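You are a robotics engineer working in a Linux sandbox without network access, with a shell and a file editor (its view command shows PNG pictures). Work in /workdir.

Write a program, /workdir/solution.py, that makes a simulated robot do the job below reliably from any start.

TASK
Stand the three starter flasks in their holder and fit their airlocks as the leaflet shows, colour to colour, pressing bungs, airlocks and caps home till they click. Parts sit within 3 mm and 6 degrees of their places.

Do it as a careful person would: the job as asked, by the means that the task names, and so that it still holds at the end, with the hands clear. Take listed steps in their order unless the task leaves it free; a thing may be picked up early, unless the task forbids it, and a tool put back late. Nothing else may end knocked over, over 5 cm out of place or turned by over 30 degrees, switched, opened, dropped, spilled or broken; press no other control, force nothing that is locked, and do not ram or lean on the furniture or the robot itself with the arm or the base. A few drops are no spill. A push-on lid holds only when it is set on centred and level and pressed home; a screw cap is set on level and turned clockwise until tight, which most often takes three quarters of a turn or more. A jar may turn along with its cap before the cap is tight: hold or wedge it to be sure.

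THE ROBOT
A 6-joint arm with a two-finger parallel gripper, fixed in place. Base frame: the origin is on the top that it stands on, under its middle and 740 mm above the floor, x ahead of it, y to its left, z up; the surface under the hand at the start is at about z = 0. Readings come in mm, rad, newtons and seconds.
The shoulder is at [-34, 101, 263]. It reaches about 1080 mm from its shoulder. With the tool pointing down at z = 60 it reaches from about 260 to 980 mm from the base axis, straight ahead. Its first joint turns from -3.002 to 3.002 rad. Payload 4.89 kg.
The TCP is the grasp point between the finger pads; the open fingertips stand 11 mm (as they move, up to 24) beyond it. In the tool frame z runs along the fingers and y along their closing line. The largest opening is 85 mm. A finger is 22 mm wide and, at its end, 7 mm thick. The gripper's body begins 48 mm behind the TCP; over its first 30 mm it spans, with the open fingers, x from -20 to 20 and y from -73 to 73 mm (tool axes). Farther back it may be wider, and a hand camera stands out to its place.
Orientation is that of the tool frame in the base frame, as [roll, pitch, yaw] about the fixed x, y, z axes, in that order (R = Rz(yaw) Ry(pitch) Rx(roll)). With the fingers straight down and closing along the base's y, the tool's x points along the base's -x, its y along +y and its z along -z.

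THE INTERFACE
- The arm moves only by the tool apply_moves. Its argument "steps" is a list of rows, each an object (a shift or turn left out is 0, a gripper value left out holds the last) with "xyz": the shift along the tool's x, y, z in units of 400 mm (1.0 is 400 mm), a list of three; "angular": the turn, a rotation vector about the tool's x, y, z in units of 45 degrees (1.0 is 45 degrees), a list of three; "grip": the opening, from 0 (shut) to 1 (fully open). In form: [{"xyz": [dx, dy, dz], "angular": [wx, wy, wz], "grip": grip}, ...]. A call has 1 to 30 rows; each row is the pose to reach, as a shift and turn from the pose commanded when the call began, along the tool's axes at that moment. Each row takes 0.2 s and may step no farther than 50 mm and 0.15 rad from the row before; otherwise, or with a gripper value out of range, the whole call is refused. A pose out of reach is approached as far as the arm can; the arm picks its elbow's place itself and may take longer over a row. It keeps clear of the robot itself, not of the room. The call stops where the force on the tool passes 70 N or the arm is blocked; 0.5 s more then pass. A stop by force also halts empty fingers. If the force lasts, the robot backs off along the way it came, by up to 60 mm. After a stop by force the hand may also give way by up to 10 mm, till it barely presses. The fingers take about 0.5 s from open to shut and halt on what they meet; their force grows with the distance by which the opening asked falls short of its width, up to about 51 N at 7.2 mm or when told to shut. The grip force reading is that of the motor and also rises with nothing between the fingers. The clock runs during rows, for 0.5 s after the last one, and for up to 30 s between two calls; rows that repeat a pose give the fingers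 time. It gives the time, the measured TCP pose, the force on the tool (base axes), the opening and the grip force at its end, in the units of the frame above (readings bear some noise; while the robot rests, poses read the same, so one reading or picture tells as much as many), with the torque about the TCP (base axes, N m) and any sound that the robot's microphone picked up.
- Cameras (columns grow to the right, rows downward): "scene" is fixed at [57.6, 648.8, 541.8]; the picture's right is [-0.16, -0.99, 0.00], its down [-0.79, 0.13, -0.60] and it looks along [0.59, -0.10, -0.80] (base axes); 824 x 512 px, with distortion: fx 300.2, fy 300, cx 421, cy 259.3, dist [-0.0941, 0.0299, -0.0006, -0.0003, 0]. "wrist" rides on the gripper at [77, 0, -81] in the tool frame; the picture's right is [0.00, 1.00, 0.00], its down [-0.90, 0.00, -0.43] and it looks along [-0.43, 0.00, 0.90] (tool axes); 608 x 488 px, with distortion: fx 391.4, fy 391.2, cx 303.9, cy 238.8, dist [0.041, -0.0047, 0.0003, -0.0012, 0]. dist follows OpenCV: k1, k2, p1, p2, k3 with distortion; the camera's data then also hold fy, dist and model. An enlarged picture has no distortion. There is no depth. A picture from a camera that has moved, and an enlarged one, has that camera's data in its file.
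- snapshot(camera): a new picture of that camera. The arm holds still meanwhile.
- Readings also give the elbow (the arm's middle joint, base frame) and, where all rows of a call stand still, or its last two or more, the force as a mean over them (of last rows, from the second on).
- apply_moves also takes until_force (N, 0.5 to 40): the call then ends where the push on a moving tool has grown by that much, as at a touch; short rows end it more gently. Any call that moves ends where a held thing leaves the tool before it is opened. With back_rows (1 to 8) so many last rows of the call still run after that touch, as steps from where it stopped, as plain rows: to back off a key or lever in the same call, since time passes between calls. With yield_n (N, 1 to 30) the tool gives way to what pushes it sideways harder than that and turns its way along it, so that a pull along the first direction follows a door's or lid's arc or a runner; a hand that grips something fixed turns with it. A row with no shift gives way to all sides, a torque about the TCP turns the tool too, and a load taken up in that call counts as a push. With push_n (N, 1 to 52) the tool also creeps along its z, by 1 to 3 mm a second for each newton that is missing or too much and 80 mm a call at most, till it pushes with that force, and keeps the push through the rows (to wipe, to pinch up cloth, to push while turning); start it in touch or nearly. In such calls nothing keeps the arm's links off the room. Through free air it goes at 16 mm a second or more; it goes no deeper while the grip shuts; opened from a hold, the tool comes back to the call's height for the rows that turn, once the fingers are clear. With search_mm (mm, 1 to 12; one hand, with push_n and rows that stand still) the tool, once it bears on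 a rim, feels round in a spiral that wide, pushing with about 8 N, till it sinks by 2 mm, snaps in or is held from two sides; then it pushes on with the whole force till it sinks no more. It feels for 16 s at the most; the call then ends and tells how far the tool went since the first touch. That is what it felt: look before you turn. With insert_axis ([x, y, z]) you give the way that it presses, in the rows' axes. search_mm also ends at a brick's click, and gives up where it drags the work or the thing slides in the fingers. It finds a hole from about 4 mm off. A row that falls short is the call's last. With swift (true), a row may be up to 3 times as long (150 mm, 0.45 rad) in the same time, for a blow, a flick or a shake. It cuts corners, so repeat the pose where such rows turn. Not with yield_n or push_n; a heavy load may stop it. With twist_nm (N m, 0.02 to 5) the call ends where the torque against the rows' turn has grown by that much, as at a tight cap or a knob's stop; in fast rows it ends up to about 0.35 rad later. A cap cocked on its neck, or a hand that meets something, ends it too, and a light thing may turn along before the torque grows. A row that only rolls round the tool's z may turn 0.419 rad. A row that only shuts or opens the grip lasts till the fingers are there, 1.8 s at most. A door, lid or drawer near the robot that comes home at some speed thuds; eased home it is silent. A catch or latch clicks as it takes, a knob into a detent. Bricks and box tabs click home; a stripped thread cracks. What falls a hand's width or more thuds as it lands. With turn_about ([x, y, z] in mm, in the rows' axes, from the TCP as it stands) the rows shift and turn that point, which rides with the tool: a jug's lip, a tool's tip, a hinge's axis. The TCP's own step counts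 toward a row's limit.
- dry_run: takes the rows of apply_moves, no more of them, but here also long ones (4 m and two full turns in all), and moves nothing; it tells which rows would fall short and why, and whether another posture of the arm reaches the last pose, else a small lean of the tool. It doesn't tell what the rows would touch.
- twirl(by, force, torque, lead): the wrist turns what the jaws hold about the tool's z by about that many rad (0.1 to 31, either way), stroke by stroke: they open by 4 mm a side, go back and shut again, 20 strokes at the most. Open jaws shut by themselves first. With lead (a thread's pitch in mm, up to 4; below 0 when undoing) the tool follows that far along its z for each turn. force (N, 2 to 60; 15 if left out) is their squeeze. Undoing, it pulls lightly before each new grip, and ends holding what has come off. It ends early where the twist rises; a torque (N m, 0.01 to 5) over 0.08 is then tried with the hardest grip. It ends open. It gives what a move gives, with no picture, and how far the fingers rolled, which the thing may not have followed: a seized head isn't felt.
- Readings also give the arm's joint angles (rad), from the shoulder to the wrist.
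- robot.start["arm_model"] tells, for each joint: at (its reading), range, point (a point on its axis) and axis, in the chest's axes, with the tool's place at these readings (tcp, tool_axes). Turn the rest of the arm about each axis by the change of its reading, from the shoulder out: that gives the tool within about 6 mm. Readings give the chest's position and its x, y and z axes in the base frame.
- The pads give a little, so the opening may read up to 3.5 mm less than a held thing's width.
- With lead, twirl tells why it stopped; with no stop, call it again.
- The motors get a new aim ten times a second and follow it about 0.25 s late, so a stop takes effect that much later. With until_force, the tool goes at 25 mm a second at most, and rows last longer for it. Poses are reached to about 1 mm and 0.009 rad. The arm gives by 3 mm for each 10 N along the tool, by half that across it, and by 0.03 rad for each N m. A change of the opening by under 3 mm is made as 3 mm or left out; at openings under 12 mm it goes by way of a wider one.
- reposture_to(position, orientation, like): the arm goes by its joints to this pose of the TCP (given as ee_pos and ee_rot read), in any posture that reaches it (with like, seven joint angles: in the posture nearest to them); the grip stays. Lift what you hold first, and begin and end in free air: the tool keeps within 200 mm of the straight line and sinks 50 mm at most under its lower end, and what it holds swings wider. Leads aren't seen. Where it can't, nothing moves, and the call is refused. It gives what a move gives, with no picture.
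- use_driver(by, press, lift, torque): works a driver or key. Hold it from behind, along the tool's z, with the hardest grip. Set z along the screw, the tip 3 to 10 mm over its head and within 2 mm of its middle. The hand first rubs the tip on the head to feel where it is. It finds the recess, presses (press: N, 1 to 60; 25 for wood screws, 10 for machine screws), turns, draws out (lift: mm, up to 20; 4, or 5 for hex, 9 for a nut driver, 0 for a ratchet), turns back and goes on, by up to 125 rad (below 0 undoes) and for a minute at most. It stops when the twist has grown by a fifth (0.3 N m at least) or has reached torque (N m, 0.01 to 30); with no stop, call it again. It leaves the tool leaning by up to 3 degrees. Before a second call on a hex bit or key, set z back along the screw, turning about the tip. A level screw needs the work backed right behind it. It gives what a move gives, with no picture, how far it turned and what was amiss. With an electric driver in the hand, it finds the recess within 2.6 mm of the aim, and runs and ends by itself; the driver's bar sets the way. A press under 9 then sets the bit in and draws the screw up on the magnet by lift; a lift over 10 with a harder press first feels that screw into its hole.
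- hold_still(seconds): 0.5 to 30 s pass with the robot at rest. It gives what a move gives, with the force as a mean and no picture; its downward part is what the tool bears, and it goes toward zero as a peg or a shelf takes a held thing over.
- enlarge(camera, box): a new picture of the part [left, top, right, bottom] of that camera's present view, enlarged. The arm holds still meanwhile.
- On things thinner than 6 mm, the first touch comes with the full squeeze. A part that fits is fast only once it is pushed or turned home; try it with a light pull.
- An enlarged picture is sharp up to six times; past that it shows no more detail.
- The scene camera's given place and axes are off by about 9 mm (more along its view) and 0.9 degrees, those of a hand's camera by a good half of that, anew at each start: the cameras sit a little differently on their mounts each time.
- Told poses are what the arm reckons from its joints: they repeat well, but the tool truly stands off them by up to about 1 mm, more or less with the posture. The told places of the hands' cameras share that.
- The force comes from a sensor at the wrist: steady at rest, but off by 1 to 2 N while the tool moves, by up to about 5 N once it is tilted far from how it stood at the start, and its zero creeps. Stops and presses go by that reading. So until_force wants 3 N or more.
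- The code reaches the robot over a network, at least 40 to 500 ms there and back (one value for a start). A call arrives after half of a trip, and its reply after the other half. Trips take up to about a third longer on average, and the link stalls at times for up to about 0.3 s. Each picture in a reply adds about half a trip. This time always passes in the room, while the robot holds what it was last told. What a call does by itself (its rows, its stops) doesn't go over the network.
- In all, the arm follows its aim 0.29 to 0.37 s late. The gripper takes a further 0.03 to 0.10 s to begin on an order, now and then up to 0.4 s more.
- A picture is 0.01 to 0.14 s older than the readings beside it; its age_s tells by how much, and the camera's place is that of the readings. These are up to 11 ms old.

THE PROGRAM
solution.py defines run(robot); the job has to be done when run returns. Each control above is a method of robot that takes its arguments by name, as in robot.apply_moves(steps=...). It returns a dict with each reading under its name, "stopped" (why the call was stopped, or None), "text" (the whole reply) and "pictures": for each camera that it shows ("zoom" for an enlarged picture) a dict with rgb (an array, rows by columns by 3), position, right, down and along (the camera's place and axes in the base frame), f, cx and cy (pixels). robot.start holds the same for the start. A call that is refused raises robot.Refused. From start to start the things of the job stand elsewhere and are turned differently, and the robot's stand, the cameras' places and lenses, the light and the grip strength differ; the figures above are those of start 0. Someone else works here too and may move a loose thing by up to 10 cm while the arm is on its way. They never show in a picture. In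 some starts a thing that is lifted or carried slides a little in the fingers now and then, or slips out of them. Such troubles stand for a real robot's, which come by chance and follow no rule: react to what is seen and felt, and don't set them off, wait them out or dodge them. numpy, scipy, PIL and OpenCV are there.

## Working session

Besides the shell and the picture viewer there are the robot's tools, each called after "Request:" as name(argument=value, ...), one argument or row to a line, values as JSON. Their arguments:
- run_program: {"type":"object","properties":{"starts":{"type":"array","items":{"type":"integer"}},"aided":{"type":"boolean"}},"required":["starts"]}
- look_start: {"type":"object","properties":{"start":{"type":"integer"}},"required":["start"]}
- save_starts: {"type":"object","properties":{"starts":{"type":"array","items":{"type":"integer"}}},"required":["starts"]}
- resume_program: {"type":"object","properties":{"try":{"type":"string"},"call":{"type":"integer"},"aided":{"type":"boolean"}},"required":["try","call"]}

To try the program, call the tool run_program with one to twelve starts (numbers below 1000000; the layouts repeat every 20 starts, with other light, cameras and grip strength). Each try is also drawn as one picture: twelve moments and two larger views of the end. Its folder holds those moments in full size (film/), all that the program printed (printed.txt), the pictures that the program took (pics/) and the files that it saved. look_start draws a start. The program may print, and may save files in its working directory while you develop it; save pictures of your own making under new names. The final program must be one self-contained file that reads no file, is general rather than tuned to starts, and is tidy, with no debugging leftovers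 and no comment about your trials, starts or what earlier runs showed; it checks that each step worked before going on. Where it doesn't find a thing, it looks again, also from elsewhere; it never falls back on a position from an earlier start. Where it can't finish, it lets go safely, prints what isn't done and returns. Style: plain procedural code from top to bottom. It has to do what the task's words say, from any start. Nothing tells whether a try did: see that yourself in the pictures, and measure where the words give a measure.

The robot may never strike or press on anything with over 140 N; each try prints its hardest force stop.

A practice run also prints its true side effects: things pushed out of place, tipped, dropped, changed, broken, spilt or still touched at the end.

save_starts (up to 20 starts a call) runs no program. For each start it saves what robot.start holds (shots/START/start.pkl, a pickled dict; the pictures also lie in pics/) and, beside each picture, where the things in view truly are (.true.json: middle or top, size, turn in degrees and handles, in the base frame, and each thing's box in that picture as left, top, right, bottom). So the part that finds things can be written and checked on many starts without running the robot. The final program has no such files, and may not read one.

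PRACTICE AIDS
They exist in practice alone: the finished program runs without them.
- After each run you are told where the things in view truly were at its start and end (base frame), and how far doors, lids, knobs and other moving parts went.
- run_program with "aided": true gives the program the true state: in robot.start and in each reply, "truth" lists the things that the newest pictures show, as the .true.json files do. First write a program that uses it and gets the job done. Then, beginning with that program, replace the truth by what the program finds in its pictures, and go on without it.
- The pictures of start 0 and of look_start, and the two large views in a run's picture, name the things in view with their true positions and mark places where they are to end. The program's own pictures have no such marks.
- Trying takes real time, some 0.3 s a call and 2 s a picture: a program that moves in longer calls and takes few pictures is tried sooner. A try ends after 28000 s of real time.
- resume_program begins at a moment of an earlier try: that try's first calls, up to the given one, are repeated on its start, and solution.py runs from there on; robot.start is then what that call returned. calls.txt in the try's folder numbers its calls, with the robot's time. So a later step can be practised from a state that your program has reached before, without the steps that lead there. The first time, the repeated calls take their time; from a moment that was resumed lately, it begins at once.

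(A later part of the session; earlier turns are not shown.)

Request:
run_program(
  starts=[2000,2001,2002,2003,2004,2005,2006,2007,2008,2009,2010,2011],
  aided=false,
)

```text
start 2000: the program ran to its end; ended at 603 s after 306 calls; force stops 0; side effects: none; picture: runs/090_start2000/film.png
truly, at the start (base frame, mm): red taped flask middle [358.0, 443.0, 70.0], turned -66.0 degrees; white airlock bell middle [355.0, 734.0, 21.0], turned -94.0 degrees; yellow taped flask middle [48.0, 234.0, 70.0], turned -85.0 degrees; white airlock bell middle [190.0, 725.0, 21.0], turned 113.0 degrees; blue taped flask middle [355.0, 239.0, 70.0], turned -109.0 degrees; white airlock bell middle [253.0, 834.0, 21.0], turned 175.0 degrees; red bung middle [307.0, 884.0, 16.0], turned -151.0 degrees; red banded airlock middle [29.0, 585.0, 17.0], turned -156.0 degrees; red dust cap middle [117.0, 710.0, 6.0], turned 88.0 degrees; yellow bung middle [126.0, 875.0, 16.0], turned -176.0 degrees; yellow banded airlock middle [68.0, 433.0, 17.0], turned -171.0 degrees; yellow dust cap middle [182.0, 780.0, 6.0], turned -75.0 degrees; blue bung middle [91.0, 615.0, 16.0], turned -131.0 degrees; blue banded airlock middle [197.0, 611.0, 25.0], turned -57.0 degrees; blue dust cap middle [193.0, 851.0, 6.0], turned 75.0 degrees; airlock stand middle [28.0, 795.0, 18.0], turned 90.0 degrees
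truly, at the end (base frame, mm): red taped flask middle [195.0, 383.0, 76.0], turned -61.0 degrees; white airlock bell middle [193.0, 598.0, 185.0], turned -89.0 degrees; yellow taped flask middle [192.0, 494.0, 78.0], turned -31.0 degrees; white airlock bell middle [193.0, 382.0, 185.0], turned 104.0 degrees; blue taped flask middle [192.0, 598.0, 76.0], turned -57.0 degrees; white airlock bell middle [188.0, 503.0, 187.0], turned 163.0 degrees; red bung middle [195.0, 383.0, 142.0], turned 119.0 degrees; red banded airlock middle [195.0, 383.0, 177.0], turned 30.0 degrees; red dust cap middle [195.0, 383.0, 221.0], turned 64.0 degrees; yellow bung middle [190.0, 499.0, 144.0], turned 174.0 degrees; yellow banded airlock middle [189.0, 501.0, 179.0], turned -27.0 degrees; yellow dust cap middle [187.0, 504.0, 223.0], turned -105.0 degrees; blue bung middle [192.0, 598.0, 142.0], turned -142.0 degrees; blue banded airlock middle [192.0, 598.0, 177.0], turned -52.0 degrees; blue dust cap middle [192.0, 598.0, 221.0], turned 68.0 degrees
All three flasks stand in the holder with their airlocks fitted.

start 2001: the program ran to its end; ended at 579 s after 305 calls; force stops 0; side effects: none; picture: runs/090_start2001/film.png
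truly, at the start (base frame, mm): red taped flask middle [1093.0, -148.0, 70.0], turned -129.0 degrees; white airlock bell middle [798.0, -151.0, 21.0], turned -102.0 degrees; yellow taped flask middle [945.0, -374.0, 70.0], turned -95.0 degrees; white airlock bell middle [573.0, -144.0, 21.0], turned -166.0 degrees; blue taped flask middle [771.0, -21.0, 70.0], turned 78.0 degrees; white airlock bell middle [709.0, -391.0, 21.0], turned 94.0 degrees; red bung middle [398.0, -164.0, 16.0], turned -30.0 degrees; red banded airlock middle [497.0, -213.0, 17.0], turned 162.0 degrees; red dust cap middle [397.0, -265.0, 6.0], turned 17.0 degrees; yellow bung middle [648.0, -366.0, 16.0], turned -7.0 degrees; yellow banded airlock middle [805.0, -349.0, 22.0], turned -48.0 degrees; yellow dust cap middle [654.0, -120.0, 6.0], turned 107.0 degrees; blue bung middle [547.0, -526.0, 16.0], turned -122.0 degrees; blue banded airlock middle [521.0, -318.0, 17.0], turned 95.0 degrees; blue dust cap middle [407.0, -347.0, 6.0], turned 23.0 degrees; grain hopper middle [215.0, -322.0, 50.0], turned -90.0 degrees
truly, at the end (base frame, mm): red taped flask middle [868.0, -257.0, 76.0], turned -86.0 degrees; white airlock bell middle [654.0, -257.0, 185.0], turned -103.0 degrees; yellow taped flask middle [757.0, -259.0, 78.0], turned 149.0 degrees; white airlock bell middle [750.0, -267.0, 187.0], turned -177.0 degrees; blue taped flask middle [652.0, -257.0, 76.0], turned 58.0 degrees; white airlock bell middle [868.0, -256.0, 185.0], turned 118.0 degrees; red bung middle [868.0, -257.0, 142.0], turned -7.0 degrees; red banded airlock middle [868.0, -257.0, 177.0], turned 107.0 degrees; red dust cap middle [868.0, -257.0, 221.0], turned 39.0 degrees; yellow bung middle [753.0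, -263.0, 144.0], turned -1.0 degrees; yellow banded airlock middle [751.0, -265.0, 179.0], turned 90.0 degrees; yellow dust cap middle [749.0, -267.0, 223.0], turned 101.0 degrees; blue bung middle [652.0, -257.0, 142.0], turned -100.0 degrees; blue banded airlock middle [652.0, -257.0, 177.0], turned 61.0 degrees; blue dust cap middle [652.0, -257.0, 221.0], turned 45.0 degrees
All three flasks stand in the holder with their airlocks fitted.

start 2002: the program ran to its end; ended at 754 s after 435 calls; force stops 0; side effects: none; picture: runs/090_start2002/film.png
truly, at the start (base frame, mm): red taped flask middle [479.0, -273.0, 70.0], turned -174.0 degrees; white airlock bell middle [843.0, -72.0, 21.0], turned -59.0 degrees; yellow taped flask middle [281.0, -335.0, 70.0], turned 48.0 degrees; white airlock bell middle [486.0, 51.0, 21.0], turned 51.0 degrees; blue taped flask middle [125.0, -193.0, 71.0], turned 178.0 degrees; white airlock bell middle [743.0, -227.0, 21.0], turned 36.0 degrees; red bung middle [576.0, -8.0, 16.0], turned -129.0 degrees; red banded airlock middle [725.0, -70.0, 17.0], turned 72.0 degrees; red dust cap middle [812.0, -300.0, 6.0], turned 62.0 degrees; yellow bung middle [723.0, -140.0, 16.0], turned -32.0 degrees; yellow banded airlock middle [363.0, -172.0, 35.0], turned 76.0 degrees; yellow dust cap middle [723.0, 105.0, 6.0], turned -17.0 degrees; blue bung middle [612.0, -312.0, 16.0], turned -106.0 degrees; blue banded airlock middle [476.0, -24.0, 17.0], turned -6.0 degrees; blue dust cap middle [828.0, -217.0, 6.0], turned -151.0 degrees; airlock leaflet middle [429.0, 198.0, 133.0], turned -1.0 degrees
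truly, at the end (base frame, mm): red taped flask middle [331.0, -145.0, 76.0], turned -1.0 degrees; white airlock bell middle [843.0, -72.0, 21.0], turned -59.0 degrees; yellow taped flask middle [444.0, -141.0, 78.0], turned 81.0 degrees; white airlock bell middle [334.0, -145.0, 185.0], turned 18.0 degrees; blue taped flask middle [125.0, -193.0, 71.0], turned 178.0 degrees; white airlock bell middle [450.0, -134.0, 187.0], turned 31.0 degrees; red bung middle [331.0, -145.0, 142.0], turned 105.0 degrees; red banded airlock middle [331.0, -145.0, 177.0], turned 101.0 degrees; red dust cap middle [331.0, -145.0, 221.0], turned -12.0 degrees; yellow bung middle [447.0, -138.0, 144.0], turned -51.0 degrees; yellow banded airlock middle [449.0, -136.0, 179.0], turned -38.0 degrees; yellow dust cap middle [452.0, -134.0, 223.0], turned -77.0 degrees; blue bung middle [612.0, -312.0, 16.0], turned -106.0 degrees; blue banded airlock middle [476.0, -24.0, 17.0], turned -6.0 degrees; blue dust cap middle [828.0, -217.0, 6.0], turned -151.0 degrees
blue flask: it was not found
blue flask: it was not found
blue flask: it was not found
blue flask: it was not found
blue flask: it was not found
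blue flask: it was not found
blue flask: there is no room to take it
blue flask: it was not found
blue flask: it was not found
red flask: the arm was stopped on its way (stopped in row 4: the held thing left the tool; the commanded pose is now the measured one)
red airlock: the fingers did not take it
red airlock: the arm was stopped on its way (stopped in row 6: the held thing left the tool; the commanded pose is now the measured one)
Not done: blue flask, blue bung, blue airlock, blue bell, blue cap

start 2003: the program ran to its end; ended at 505 s after 305 calls; force stops 0; side effects: none; picture: runs/090_start2003/film.png
truly, at the start (base frame, mm): red taped flask middle [322.0, 475.0, 70.0], turned -90.0 degrees; white airlock bell middle [324.0, 753.0, 21.0], turned 43.0 degrees; yellow taped flask middle [42.0, 406.0, 70.0], turned 128.0 degrees; white airlock bell middle [95.0, 698.0, 21.0], turned 109.0 degrees; blue taped flask middle [75.0, 220.0, 70.0], turned -52.0 degrees; white airlock bell middle [342.0, 707.0, 21.0], turned -31.0 degrees; red bung middle [134.0, 807.0, 16.0], turned -111.0 degrees; red banded airlock middle [-160.0, 856.0, 17.0], turned 125.0 degrees; red dust cap middle [84.0, 532.0, 6.0], turned 19.0 degrees; yellow bung middle [237.0, 810.0, 16.0], turned 20.0 degrees; yellow banded airlock middle [-12.0, 569.0, 17.0], turned 172.0 degrees; yellow dust cap middle [368.0, 625.0, 6.0], turned 26.0 degrees; blue bung middle [149.0, 720.0, 16.0], turned -104.0 degrees; blue banded airlock middle [193.0, 609.0, 25.0], turned -94.0 degrees; blue dust cap middle [110.0, 879.0, 6.0], turned 166.0 degrees
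truly, at the end (base frame, mm): red taped flask middle [193.0, 382.0, 76.0], turned -86.0 degrees; white airlock bell middle [193.0, 598.0, 185.0], turned 36.0 degrees; yellow taped flask middle [191.0, 493.0, 78.0], turned 104.0 degrees; white airlock bell middle [193.0, 383.0, 185.0], turned 112.0 degrees; blue taped flask middle [193.0, 598.0, 76.0], turned -145.0 degrees; white airlock bell middle [185.0, 498.0, 187.0], turned -29.0 degrees; red bung middle [193.0, 382.0, 142.0], turned -130.0 degrees; red banded airlock middle [193.0, 382.0, 177.0], turned 36.0 degrees; red dust cap middle [193.0, 382.0, 221.0], turned -12.0 degrees; yellow bung middle [187.0, 497.0, 144.0], turned 11.0 degrees; yellow banded airlock middle [185.0, 499.0, 179.0], turned -32.0 degrees; yellow dust cap middle [183.0, 501.0, 223.0], turned 33.0 degrees; blue bung middle [193.0, 598.0, 142.0], turned -112.0 degrees; blue banded airlock middle [193.0, 598.0, 177.0], turned 35.0 degrees; blue dust cap middle [193.0, 598.0, 221.0], turned 150.0 degrees
All three flasks stand in the holder with their airlocks fitted.

start 2004: the program ran to its end; ended at 612 s after 339 calls; force stops 0; side effects: none; picture: runs/090_start2004/film.png
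truly, at the start (base frame, mm): red taped flask middle [1006.0, -309.0, 70.0], turned -111.0 degrees; white airlock bell middle [372.0, -313.0, 21.0], turned -36.0 degrees; yellow taped flask middle [838.0, -378.0, 70.0], turned -21.0 degrees; white airlock bell middle [405.0, -500.0, 21.0], turned 10.0 degrees; blue taped flask middle [1009.0, -155.0, 70.0], turned -78.0 degrees; white airlock bell middle [573.0, -280.0, 21.0], turned -109.0 degrees; red bung middle [526.0, -82.0, 16.0], turned 104.0 degrees; red banded airlock middle [471.0, -206.0, 17.0], turned 95.0 degrees; red dust cap middle [479.0, -286.0, 6.0], turned 59.0 degrees; yellow bung middle [733.0, -380.0, 16.0], turned -132.0 degrees; yellow banded airlock middle [659.0, -248.0, 25.0], turned -127.0 degrees; yellow dust cap middle [635.0, -88.0, 6.0], turned 29.0 degrees; blue bung middle [724.0, -70.0, 16.0], turned -85.0 degrees; blue banded airlock middle [448.0, -367.0, 17.0], turned -107.0 degrees; blue dust cap middle [391.0, -573.0, 6.0], turned 86.0 degrees
truly, at the end (base frame, mm): red taped flask middle [867.0, -257.0, 76.0], turned -60.0 degrees; white airlock bell middle [653.0, -258.0, 185.0], turned -5.0 degrees; yellow taped flask middle [757.0, -259.0, 78.0], turned -30.0 degrees; white airlock bell middle [867.0, -257.0, 185.0], turned 58.0 degrees; blue taped flask middle [653.0, -257.0, 76.0], turned 166.0 degrees; white airlock bell middle [750.0, -266.0, 187.0], turned -124.0 degrees; red bung middle [867.0, -257.0, 142.0], turned 104.0 degrees; red banded airlock middle [867.0, -257.0, 177.0], turned 121.0 degrees; red dust cap middle [867.0, -257.0, 221.0], turned 89.0 degrees; yellow bung middle [753.0, -263.0, 144.0], turned -121.0 degrees; yellow banded airlock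 middle [751.0, -264.0, 179.0], turned 139.0 degrees; yellow dust cap middle [748.0, -267.0, 223.0], turned 15.0 degrees; blue bung middle [653.0, -257.0, 142.0], turned -101.0 degrees; blue banded airlock middle [653.0, -257.0, 177.0], turned 173.0 degrees; blue dust cap middle [653.0, -257.0, 221.0], turned 115.0 degrees
red bung: it slipped from the fingers
All three flasks stand in the holder with their airlocks fitted.

start 2005: the program ran to its end; ended at 528 s after 337 calls; force stops 0; side effects: none; picture: runs/090_start2005/film.png
truly, at the start (base frame, mm): red taped flask middle [297.0, 402.0, 70.0], turned -56.0 degrees; white airlock bell middle [-8.0, 566.0, 21.0], turned -46.0 degrees; yellow taped flask middle [118.0, 262.0, 70.0], turned -157.0 degrees; white airlock bell middle [65.0, 748.0, 21.0], turned 70.0 degrees; blue taped flask middle [-8.0, 421.0, 70.0], turned 117.0 degrees; white airlock bell middle [302.0, 834.0, 21.0], turned -63.0 degrees; red bung middle [29.0, 681.0, 16.0], turned -51.0 degrees; red banded airlock middle [-194.0, 830.0, 17.0], turned 83.0 degrees; red dust cap middle [82.0, 860.0, 6.0], turned 173.0 degrees; yellow bung middle [186.0, 769.0, 16.0], turned 157.0 degrees; yellow banded airlock middle [-87.0, 781.0, 17.0], turned -169.0 degrees; yellow dust cap middle [-49.0, 683.0, 6.0], turned 126.0 degrees; blue bung middle [223.0, 917.0, 16.0], turned 133.0 degrees; blue banded airlock middle [123.0, 881.0, 17.0], turned -139.0 degrees; blue dust cap middle [276.0, 711.0, 6.0], turned 80.0 degrees
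truly, at the end (base frame, mm): red taped flask middle [142.0, 433.0, 76.0], turned -44.0 degrees; white airlock bell middle [142.0, 433.0, 185.0], turned -59.0 degrees; yellow taped flask middle [141.0, 543.0, 78.0], turned 126.0 degrees; white airlock bell middle [136.0, 549.0, 187.0], turned 41.0 degrees; blue taped flask middle [142.0, 648.0, 76.0], turned 99.0 degrees; white airlock bell middle [143.0, 648.0, 185.0], turned -54.0 degrees; red bung middle [142.0, 433.0, 142.0], turned -71.0 degrees; red banded airlock middle [142.0, 433.0, 177.0], turned 34.0 degrees; red dust cap middle [142.0, 433.0, 221.0], turned -180.0 degrees; yellow bung middle [138.0, 547.0, 144.0], turned 159.0 degrees; yellow banded airlock middle [136.0, 549.0, 179.0], turned -11.0 degrees; yellow dust cap middle [134.0, 552.0, 223.0], turned 134.0 degrees; blue bung middle [142.0, 648.0, 142.0], turned -165.0 degrees; blue banded airlock middle [142.0, 648.0, 177.0], turned 4.0 degrees; blue dust cap middle [142.0, 648.0, 221.0], turned 88.0 degrees
yellow flask: it does not stand well in its pocket
All three flasks stand in the holder with their airlocks fitted.

start 2006: the program ran to its end; ended at 542 s after 323 calls; force stops 0; side effects: none; picture: runs/090_start2006/film.png
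truly, at the start (base frame, mm): red taped flask middle [333.0, 206.0, 70.0], turned 11.0 degrees; white airlock bell middle [-22.0, 423.0, 21.0], turned -48.0 degrees; yellow taped flask middle [24.0, 334.0, 70.0], turned 62.0 degrees; white airlock bell middle [192.0, 873.0, 21.0], turned 149.0 degrees; blue taped flask middle [287.0, 358.0, 70.0], turned -100.0 degrees; white airlock bell middle [35.0, 720.0, 21.0], turned 130.0 degrees; red bung middle [204.0, 798.0, 16.0], turned -149.0 degrees; red banded airlock middle [125.0, 655.0, 26.0], turned -53.0 degrees; red dust cap middle [293.0, 503.0, 6.0], turned -152.0 degrees; yellow bung middle [327.0, 653.0, 16.0], turned 158.0 degrees; yellow banded airlock middle [30.0, 650.0, 17.0], turned 78.0 degrees; yellow dust cap middle [7.0, 558.0, 6.0], turned 113.0 degrees; blue bung middle [90.0, 796.0, 16.0], turned 156.0 degrees; blue banded airlock middle [-49.0, 657.0, 17.0], turned -154.0 degrees; blue dust cap middle [-98.0, 870.0, 6.0], turned 167.0 degrees; airlock leaflet middle [-193.0, 525.0, 133.0], turned 90.0 degrees
truly, at the end (base frame, mm): red taped flask middle [144.0, 432.0, 76.0], turned 53.0 degrees; white airlock bell middle [145.0, 432.0, 185.0], turned -67.0 degrees; yellow taped flask middle [141.0, 544.0, 78.0], turned 104.0 degrees; white airlock bell middle [136.0, 550.0, 187.0], turned 158.0 degrees; blue taped flask middle [143.0, 647.0, 76.0], turned -80.0 degrees; white airlock bell middle [143.0, 647.0, 185.0], turned 126.0 degrees; red bung middle [144.0, 432.0, 142.0], turned -153.0 degrees; red banded airlock middle [144.0, 432.0, 177.0], turned -19.0 degrees; red dust cap middle [144.0, 432.0, 221.0], turned -137.0 degrees; yellow bung middle [138.0, 547.0, 144.0], turned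 173.0 degrees; yellow banded airlock middle [136.0, 549.0, 179.0], turned -133.0 degrees; yellow dust cap middle [134.0, 552.0, 223.0], turned 120.0 degrees; blue bung middle [143.0, 647.0, 142.0], turned 150.0 degrees; blue banded airlock middle [143.0, 647.0, 177.0], turned -17.0 degrees; blue dust cap middle [143.0, 647.0, 221.0], turned 144.0 degrees
All three flasks stand in the holder with their airlocks fitted.

start 2007: the program ran to its end; ended at 581 s after 300 calls; force stops 0; side effects: none; picture: runs/090_start2007/film.png
truly, at the start (base frame, mm): red taped flask middle [281.0, 426.0, 70.0], turned 117.0 degrees; white airlock bell middle [317.0, 689.0, 21.0], turned -64.0 degrees; yellow taped flask middle [107.0, 292.0, 70.0], turned 91.0 degrees; white airlock bell middle [211.0, 817.0, 21.0], turned -80.0 degrees; blue taped flask middle [-5.0, 458.0, 70.0], turned 36.0 degrees; white airlock bell middle [-199.0, 721.0, 21.0], turned 72.0 degrees; red bung middle [230.0, 573.0, 17.0], turned -34.0 degrees; red banded airlock middle [292.0, 773.0, 17.0], turned 173.0 degrees; red dust cap middle [-3.0, 696.0, 6.0], turned 165.0 degrees; yellow bung middle [25.0, 980.0, 16.0], turned -142.0 degrees; yellow banded airlock middle [-118.0, 904.0, 17.0], turned 152.0 degrees; yellow dust cap middle [109.0, 761.0, 6.0], turned -109.0 degrees; blue bung middle [95.0, 886.0, 16.0], turned 71.0 degrees; blue banded airlock middle [18.0, 599.0, 17.0], turned -93.0 degrees; blue dust cap middle [116.0, 964.0, 6.0], turned -55.0 degrees; airlock leaflet middle [-182.0, 436.0, 133.0], turned 90.0 degrees
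truly, at the end (base frame, mm): red taped flask middle [145.0, 432.0, 76.0], turned 129.0 degrees; white airlock bell middle [143.0, 648.0, 185.0], turned -54.0 degrees; yellow taped flask middle [141.0, 543.0, 78.0], turned 15.0 degrees; white airlock bell middle [146.0, 432.0, 185.0], turned -76.0 degrees; blue taped flask middle [143.0, 648.0, 76.0], turned 32.0 degrees; white airlock bell middle [134.0, 551.0, 187.0], turned 66.0 degrees; red bung middle [145.0, 432.0, 142.0], turned -5.0 degrees; red banded airlock middle [145.0, 432.0, 177.0], turned -37.0 degrees; red dust cap middle [145.0, 432.0, 221.0], turned 149.0 degrees; yellow bung middle [137.0, 547.0, 144.0], turned -78.0 degrees; yellow banded airlock middle [135.0, 549.0, 179.0], turned 14.0 degrees; yellow dust cap middle [133.0, 551.0, 223.0], turned -123.0 degrees; blue bung middle [143.0, 648.0, 142.0], turned 63.0 degrees; blue banded airlock middle [143.0, 648.0, 177.0], turned 164.0 degrees; blue dust cap middle [143.0, 648.0, 221.0], turned 21.0 degrees
All three flasks stand in the holder with their airlocks fitted.

start 2008: the program ran to its end; ended at 583 s after 314 calls; force stops 0; side effects: none; picture: runs/090_start2008/film.png
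truly, at the start (base frame, mm): red taped flask middle [380.0, 250.0, 70.0], turned 128.0 degrees; white airlock bell middle [459.0, 624.0, 21.0], turned -138.0 degrees; yellow taped flask middle [367.0, 503.0, 70.0], turned -70.0 degrees; white airlock bell middle [254.0, 796.0, 21.0], turned -71.0 degrees; blue taped flask middle [162.0, 291.0, 70.0], turned 110.0 degrees; white airlock bell middle [156.0, 526.0, 21.0], turned -86.0 degrees; red bung middle [140.0, 661.0, 16.0], turned 129.0 degrees; red banded airlock middle [-9.0, 883.0, 17.0], turned 166.0 degrees; red dust cap middle [62.0, 650.0, 6.0], turned 88.0 degrees; yellow bung middle [469.0, 899.0, 16.0], turned 46.0 degrees; yellow banded airlock middle [161.0, 779.0, 17.0], turned 161.0 degrees; yellow dust cap middle [413.0, 823.0, 6.0], turned -69.0 degrees; blue bung middle [83.0, 494.0, 16.0], turned -35.0 degrees; blue banded airlock middle [422.0, 728.0, 17.0], turned -93.0 degrees; blue dust cap middle [376.0, 642.0, 6.0], turned 82.0 degrees
truly, at the end (base frame, mm): red taped flask middle [243.0, 432.0, 76.0], turned 155.0 degrees; white airlock bell middle [243.0, 649.0, 185.0], turned -118.0 degrees; yellow taped flask middle [241.0, 544.0, 78.0], turned -53.0 degrees; white airlock bell middle [236.0, 551.0, 187.0], turned -83.0 degrees; blue taped flask middle [243.0, 649.0, 76.0], turned 32.0 degrees; white airlock bell middle [242.0, 432.0, 185.0], turned -147.0 degrees; red bung middle [243.0, 432.0, 142.0], turned 107.0 degrees; red banded airlock middle [243.0, 432.0, 177.0], turned 36.0 degrees; red dust cap middle [243.0, 432.0, 221.0], turned 58.0 degrees; yellow bung middle [238.0, 547.0, 144.0], turned 120.0 degrees; yellow banded airlock middle [236.0, 549.0, 179.0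], turned -22.0 degrees; yellow dust cap middle [234.0, 552.0, 223.0], turned -69.0 degrees; blue bung middle [243.0, 649.0, 142.0], turned -42.0 degrees; blue banded airlock middle [243.0, 649.0, 177.0], turned 4.0 degrees; blue dust cap middle [243.0, 649.0, 221.0], turned 90.0 degrees
All three flasks stand in the holder with their airlocks fitted.

start 2009: the program ran to its end; ended at 604 s after 322 calls; force stops 0; side effects: none; picture: runs/090_start2009/film.png
truly, at the start (base frame, mm): red taped flask middle [904.0, -85.0, 70.0], turned -175.0 degrees; white airlock bell middle [525.0, -476.0, 21.0], turned -167.0 degrees; yellow taped flask middle [1037.0, -117.0, 70.0], turned 100.0 degrees; white airlock bell middle [748.0, -169.0, 21.0], turned -38.0 degrees; blue taped flask middle [1069.0, -354.0, 70.0], turned -149.0 degrees; white airlock bell middle [501.0, -253.0, 21.0], turned -67.0 degrees; red bung middle [653.0, -303.0, 16.0], turned 33.0 degrees; red banded airlock middle [484.0, -562.0, 17.0], turned -3.0 degrees; red dust cap middle [665.0, -598.0, 6.0], turned -126.0 degrees; yellow bung middle [699.0, -95.0, 16.0], turned 103.0 degrees; yellow banded airlock middle [717.0, -383.0, 17.0], turned -153.0 degrees; yellow dust cap middle [847.0, -357.0, 6.0], turned 3.0 degrees; blue bung middle [552.0, -53.0, 16.0], turned -100.0 degrees; blue banded airlock middle [924.0, -418.0, 17.0], turned 167.0 degrees; blue dust cap middle [555.0, -344.0, 6.0], turned 172.0 degrees; grain hopper middle [315.0, -322.0, 50.0], turned -90.0 degrees
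truly, at the end (base frame, mm): red taped flask middle [968.0, -258.0, 76.0], turned -73.0 degrees; white airlock bell middle [850.0, -265.0, 187.0], turned -137.0 degrees; yellow taped flask middle [857.0, -259.0, 78.0], turned 14.0 degrees; white airlock bell middle [752.0, -259.0, 185.0], turned -52.0 degrees; blue taped flask middle [752.0, -258.0, 76.0], turned -52.0 degrees; white airlock bell middle [967.0, -257.0, 185.0], turned 12.0 degrees; red bung middle [968.0, -258.0, 142.0], turned -60.0 degrees; red banded airlock middle [968.0, -258.0, 177.0], turned -169.0 degrees; red dust cap middle [968.0, -258.0, 221.0], turned -124.0 degrees; yellow bung middle [853.0, -263.0, 144.0], turned 94.0 degrees; yellow banded airlock middle [851.0, -265.0, 179.0], turned 115.0 degrees; yellow dust cap middle [849.0, -267.0, 223.0], turned 18.0 degrees; blue bung middle [752.0, -258.0, 142.0], turned -109.0 degrees; blue banded airlock middle [752.0, -258.0, 177.0], turned 129.0 degrees; blue dust cap middle [752.0, -258.0, 221.0], turned -173.0 degrees
red airlock: the arm was stopped on its way (stopped in row 10: the held thing left the tool; the commanded pose is now the measured one)
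All three flasks stand in the holder with their airlocks fitted.

start 2010: the program ran to its end; ended at 551 s after 312 calls; force stops 0; side effects: none; picture: runs/090_start2010/film.png
truly, at the start (base frame, mm): red taped flask middle [304.0, 443.0, 70.0], turned 93.0 degrees; white airlock bell middle [-56.0, 524.0, 21.0], turned 15.0 degrees; yellow taped flask middle [12.0, 327.0, 70.0], turned -66.0 degrees; white airlock bell middle [258.0, 526.0, 21.0], turned 175.0 degrees; blue taped flask middle [134.0, 177.0, 70.0], turned -128.0 degrees; white airlock bell middle [202.0, 786.0, 21.0], turned 157.0 degrees; red bung middle [105.0, 769.0, 16.0], turned -169.0 degrees; red dust cap middle [-21.0, 625.0, 6.0], turned -84.0 degrees; yellow bung middle [313.0, 661.0, 16.0], turned -79.0 degrees; yellow banded airlock middle [2.0, 537.0, 17.0], turned -3.0 degrees; yellow dust cap middle [408.0, 827.0, 6.0], turned -82.0 degrees; blue bung middle [64.0, 659.0, 16.0], turned 140.0 degrees; blue banded airlock middle [308.0, 764.0, 17.0], turned -62.0 degrees; blue dust cap middle [234.0, 907.0, 6.0], turned 92.0 degrees
truly, at the end (base frame, mm): red taped flask middle [142.0, 432.0, 76.0], turned 104.0 degrees; yellow taped flask middle [142.0, 544.0, 78.0], turned -166.0 degrees; white airlock bell middle [143.0, 650.0, 185.0], turned -179.0 degrees; blue taped flask middle [142.0, 648.0, 76.0], turned -56.0 degrees; white airlock bell middle [136.0, 552.0, 187.0], turned 165.0 degrees; red bung middle [142.0, 432.0, 142.0], turned 168.0 degrees; red banded airlock middle [142.0, 432.0, 177.0], turned -39.0 degrees; red dust cap middle [142.0, 432.0, 221.0], turned -129.0 degrees; yellow bung middle [139.0, 548.0, 144.0],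 turned -67.0 degrees; yellow banded airlock middle [138.0, 551.0, 179.0], turned 5.0 degrees; yellow dust cap middle [136.0, 553.0, 223.0], turned -75.0 degrees; blue bung middle [142.0, 648.0, 142.0], turned 131.0 degrees; blue banded airlock middle [142.0, 648.0, 177.0], turned 13.0 degrees; blue dust cap middle [142.0, 648.0, 221.0], turned 139.0 degrees; airlock leaflet middle [-191.0, 473.0, 133.0], turned 88.0 degrees
All three flasks stand in the holder with their airlocks fitted.

start 2011: the program ran to its end; ended at 503 s after 314 calls; force stops 0; side effects: none; picture: runs/090_start2011/film.png
truly, at the start (base frame, mm): red taped flask middle [344.0, 290.0, 70.0], turned 133.0 degrees; white airlock bell middle [422.0, 858.0, 21.0], turned -48.0 degrees; yellow taped flask middle [208.0, 281.0, 70.0], turned -107.0 degrees; white airlock bell middle [356.0, 524.0, 21.0], turned 24.0 degrees; blue taped flask middle [89.0, 414.0, 70.0], turned -64.0 degrees; white airlock bell middle [145.0, 758.0, 21.0], turned 144.0 degrees; red bung middle [273.0, 769.0, 16.0], turned 57.0 degrees; red banded airlock middle [297.0, 848.0, 17.0], turned 89.0 degrees; red dust cap middle [489.0, 768.0, 6.0], turned -154.0 degrees; yellow bung middle [126.0, 697.0, 16.0], turned -120.0 degrees; yellow banded airlock middle [240.0, 539.0, 26.0], turned -22.0 degrees; yellow dust cap middle [192.0, 846.0, 6.0], turned -81.0 degrees; blue bung middle [261.0, 942.0, 16.0], turned 147.0 degrees; blue banded airlock middle [165.0, 627.0, 24.0], turned 104.0 degrees; blue dust cap middle [406.0, 655.0, 6.0], turned -141.0 degrees
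truly, at the end (base frame, mm): red taped flask middle [241.0, 433.0, 76.0], turned 154.0 degrees; yellow taped flask middle [240.0, 544.0, 78.0], turned -31.0 degrees; white airlock bell middle [241.0, 649.0, 185.0], turned 45.0 degrees; blue taped flask middle [241.0, 648.0, 76.0], turned -80.0 degrees; white airlock bell middle [235.0, 550.0, 187.0], turned 103.0 degrees; red bung middle [241.0, 433.0, 142.0], turned 31.0 degrees; red banded airlock middle [241.0, 433.0, 177.0], turned 32.0 degrees; red dust cap middle [241.0, 433.0, 221.0], turned -153.0 degrees; yellow bung middle [236.0, 548.0, 144.0], turned -123.0 degrees; yellow banded airlock middle [235.0, 550.0, 179.0], turned 151.0 degrees; yellow dust cap middle [233.0, 552.0, 223.0], turned -66.0 degrees; blue bung middle [241.0, 648.0, 142.0], turned -135.0 degrees; blue banded airlock middle [241.0, 648.0, 177.0], turned 12.0 degrees; blue dust cap middle [241.0, 648.0, 221.0], turned -126.0 degrees
All three flasks stand in the holder with their airlocks fitted.
```

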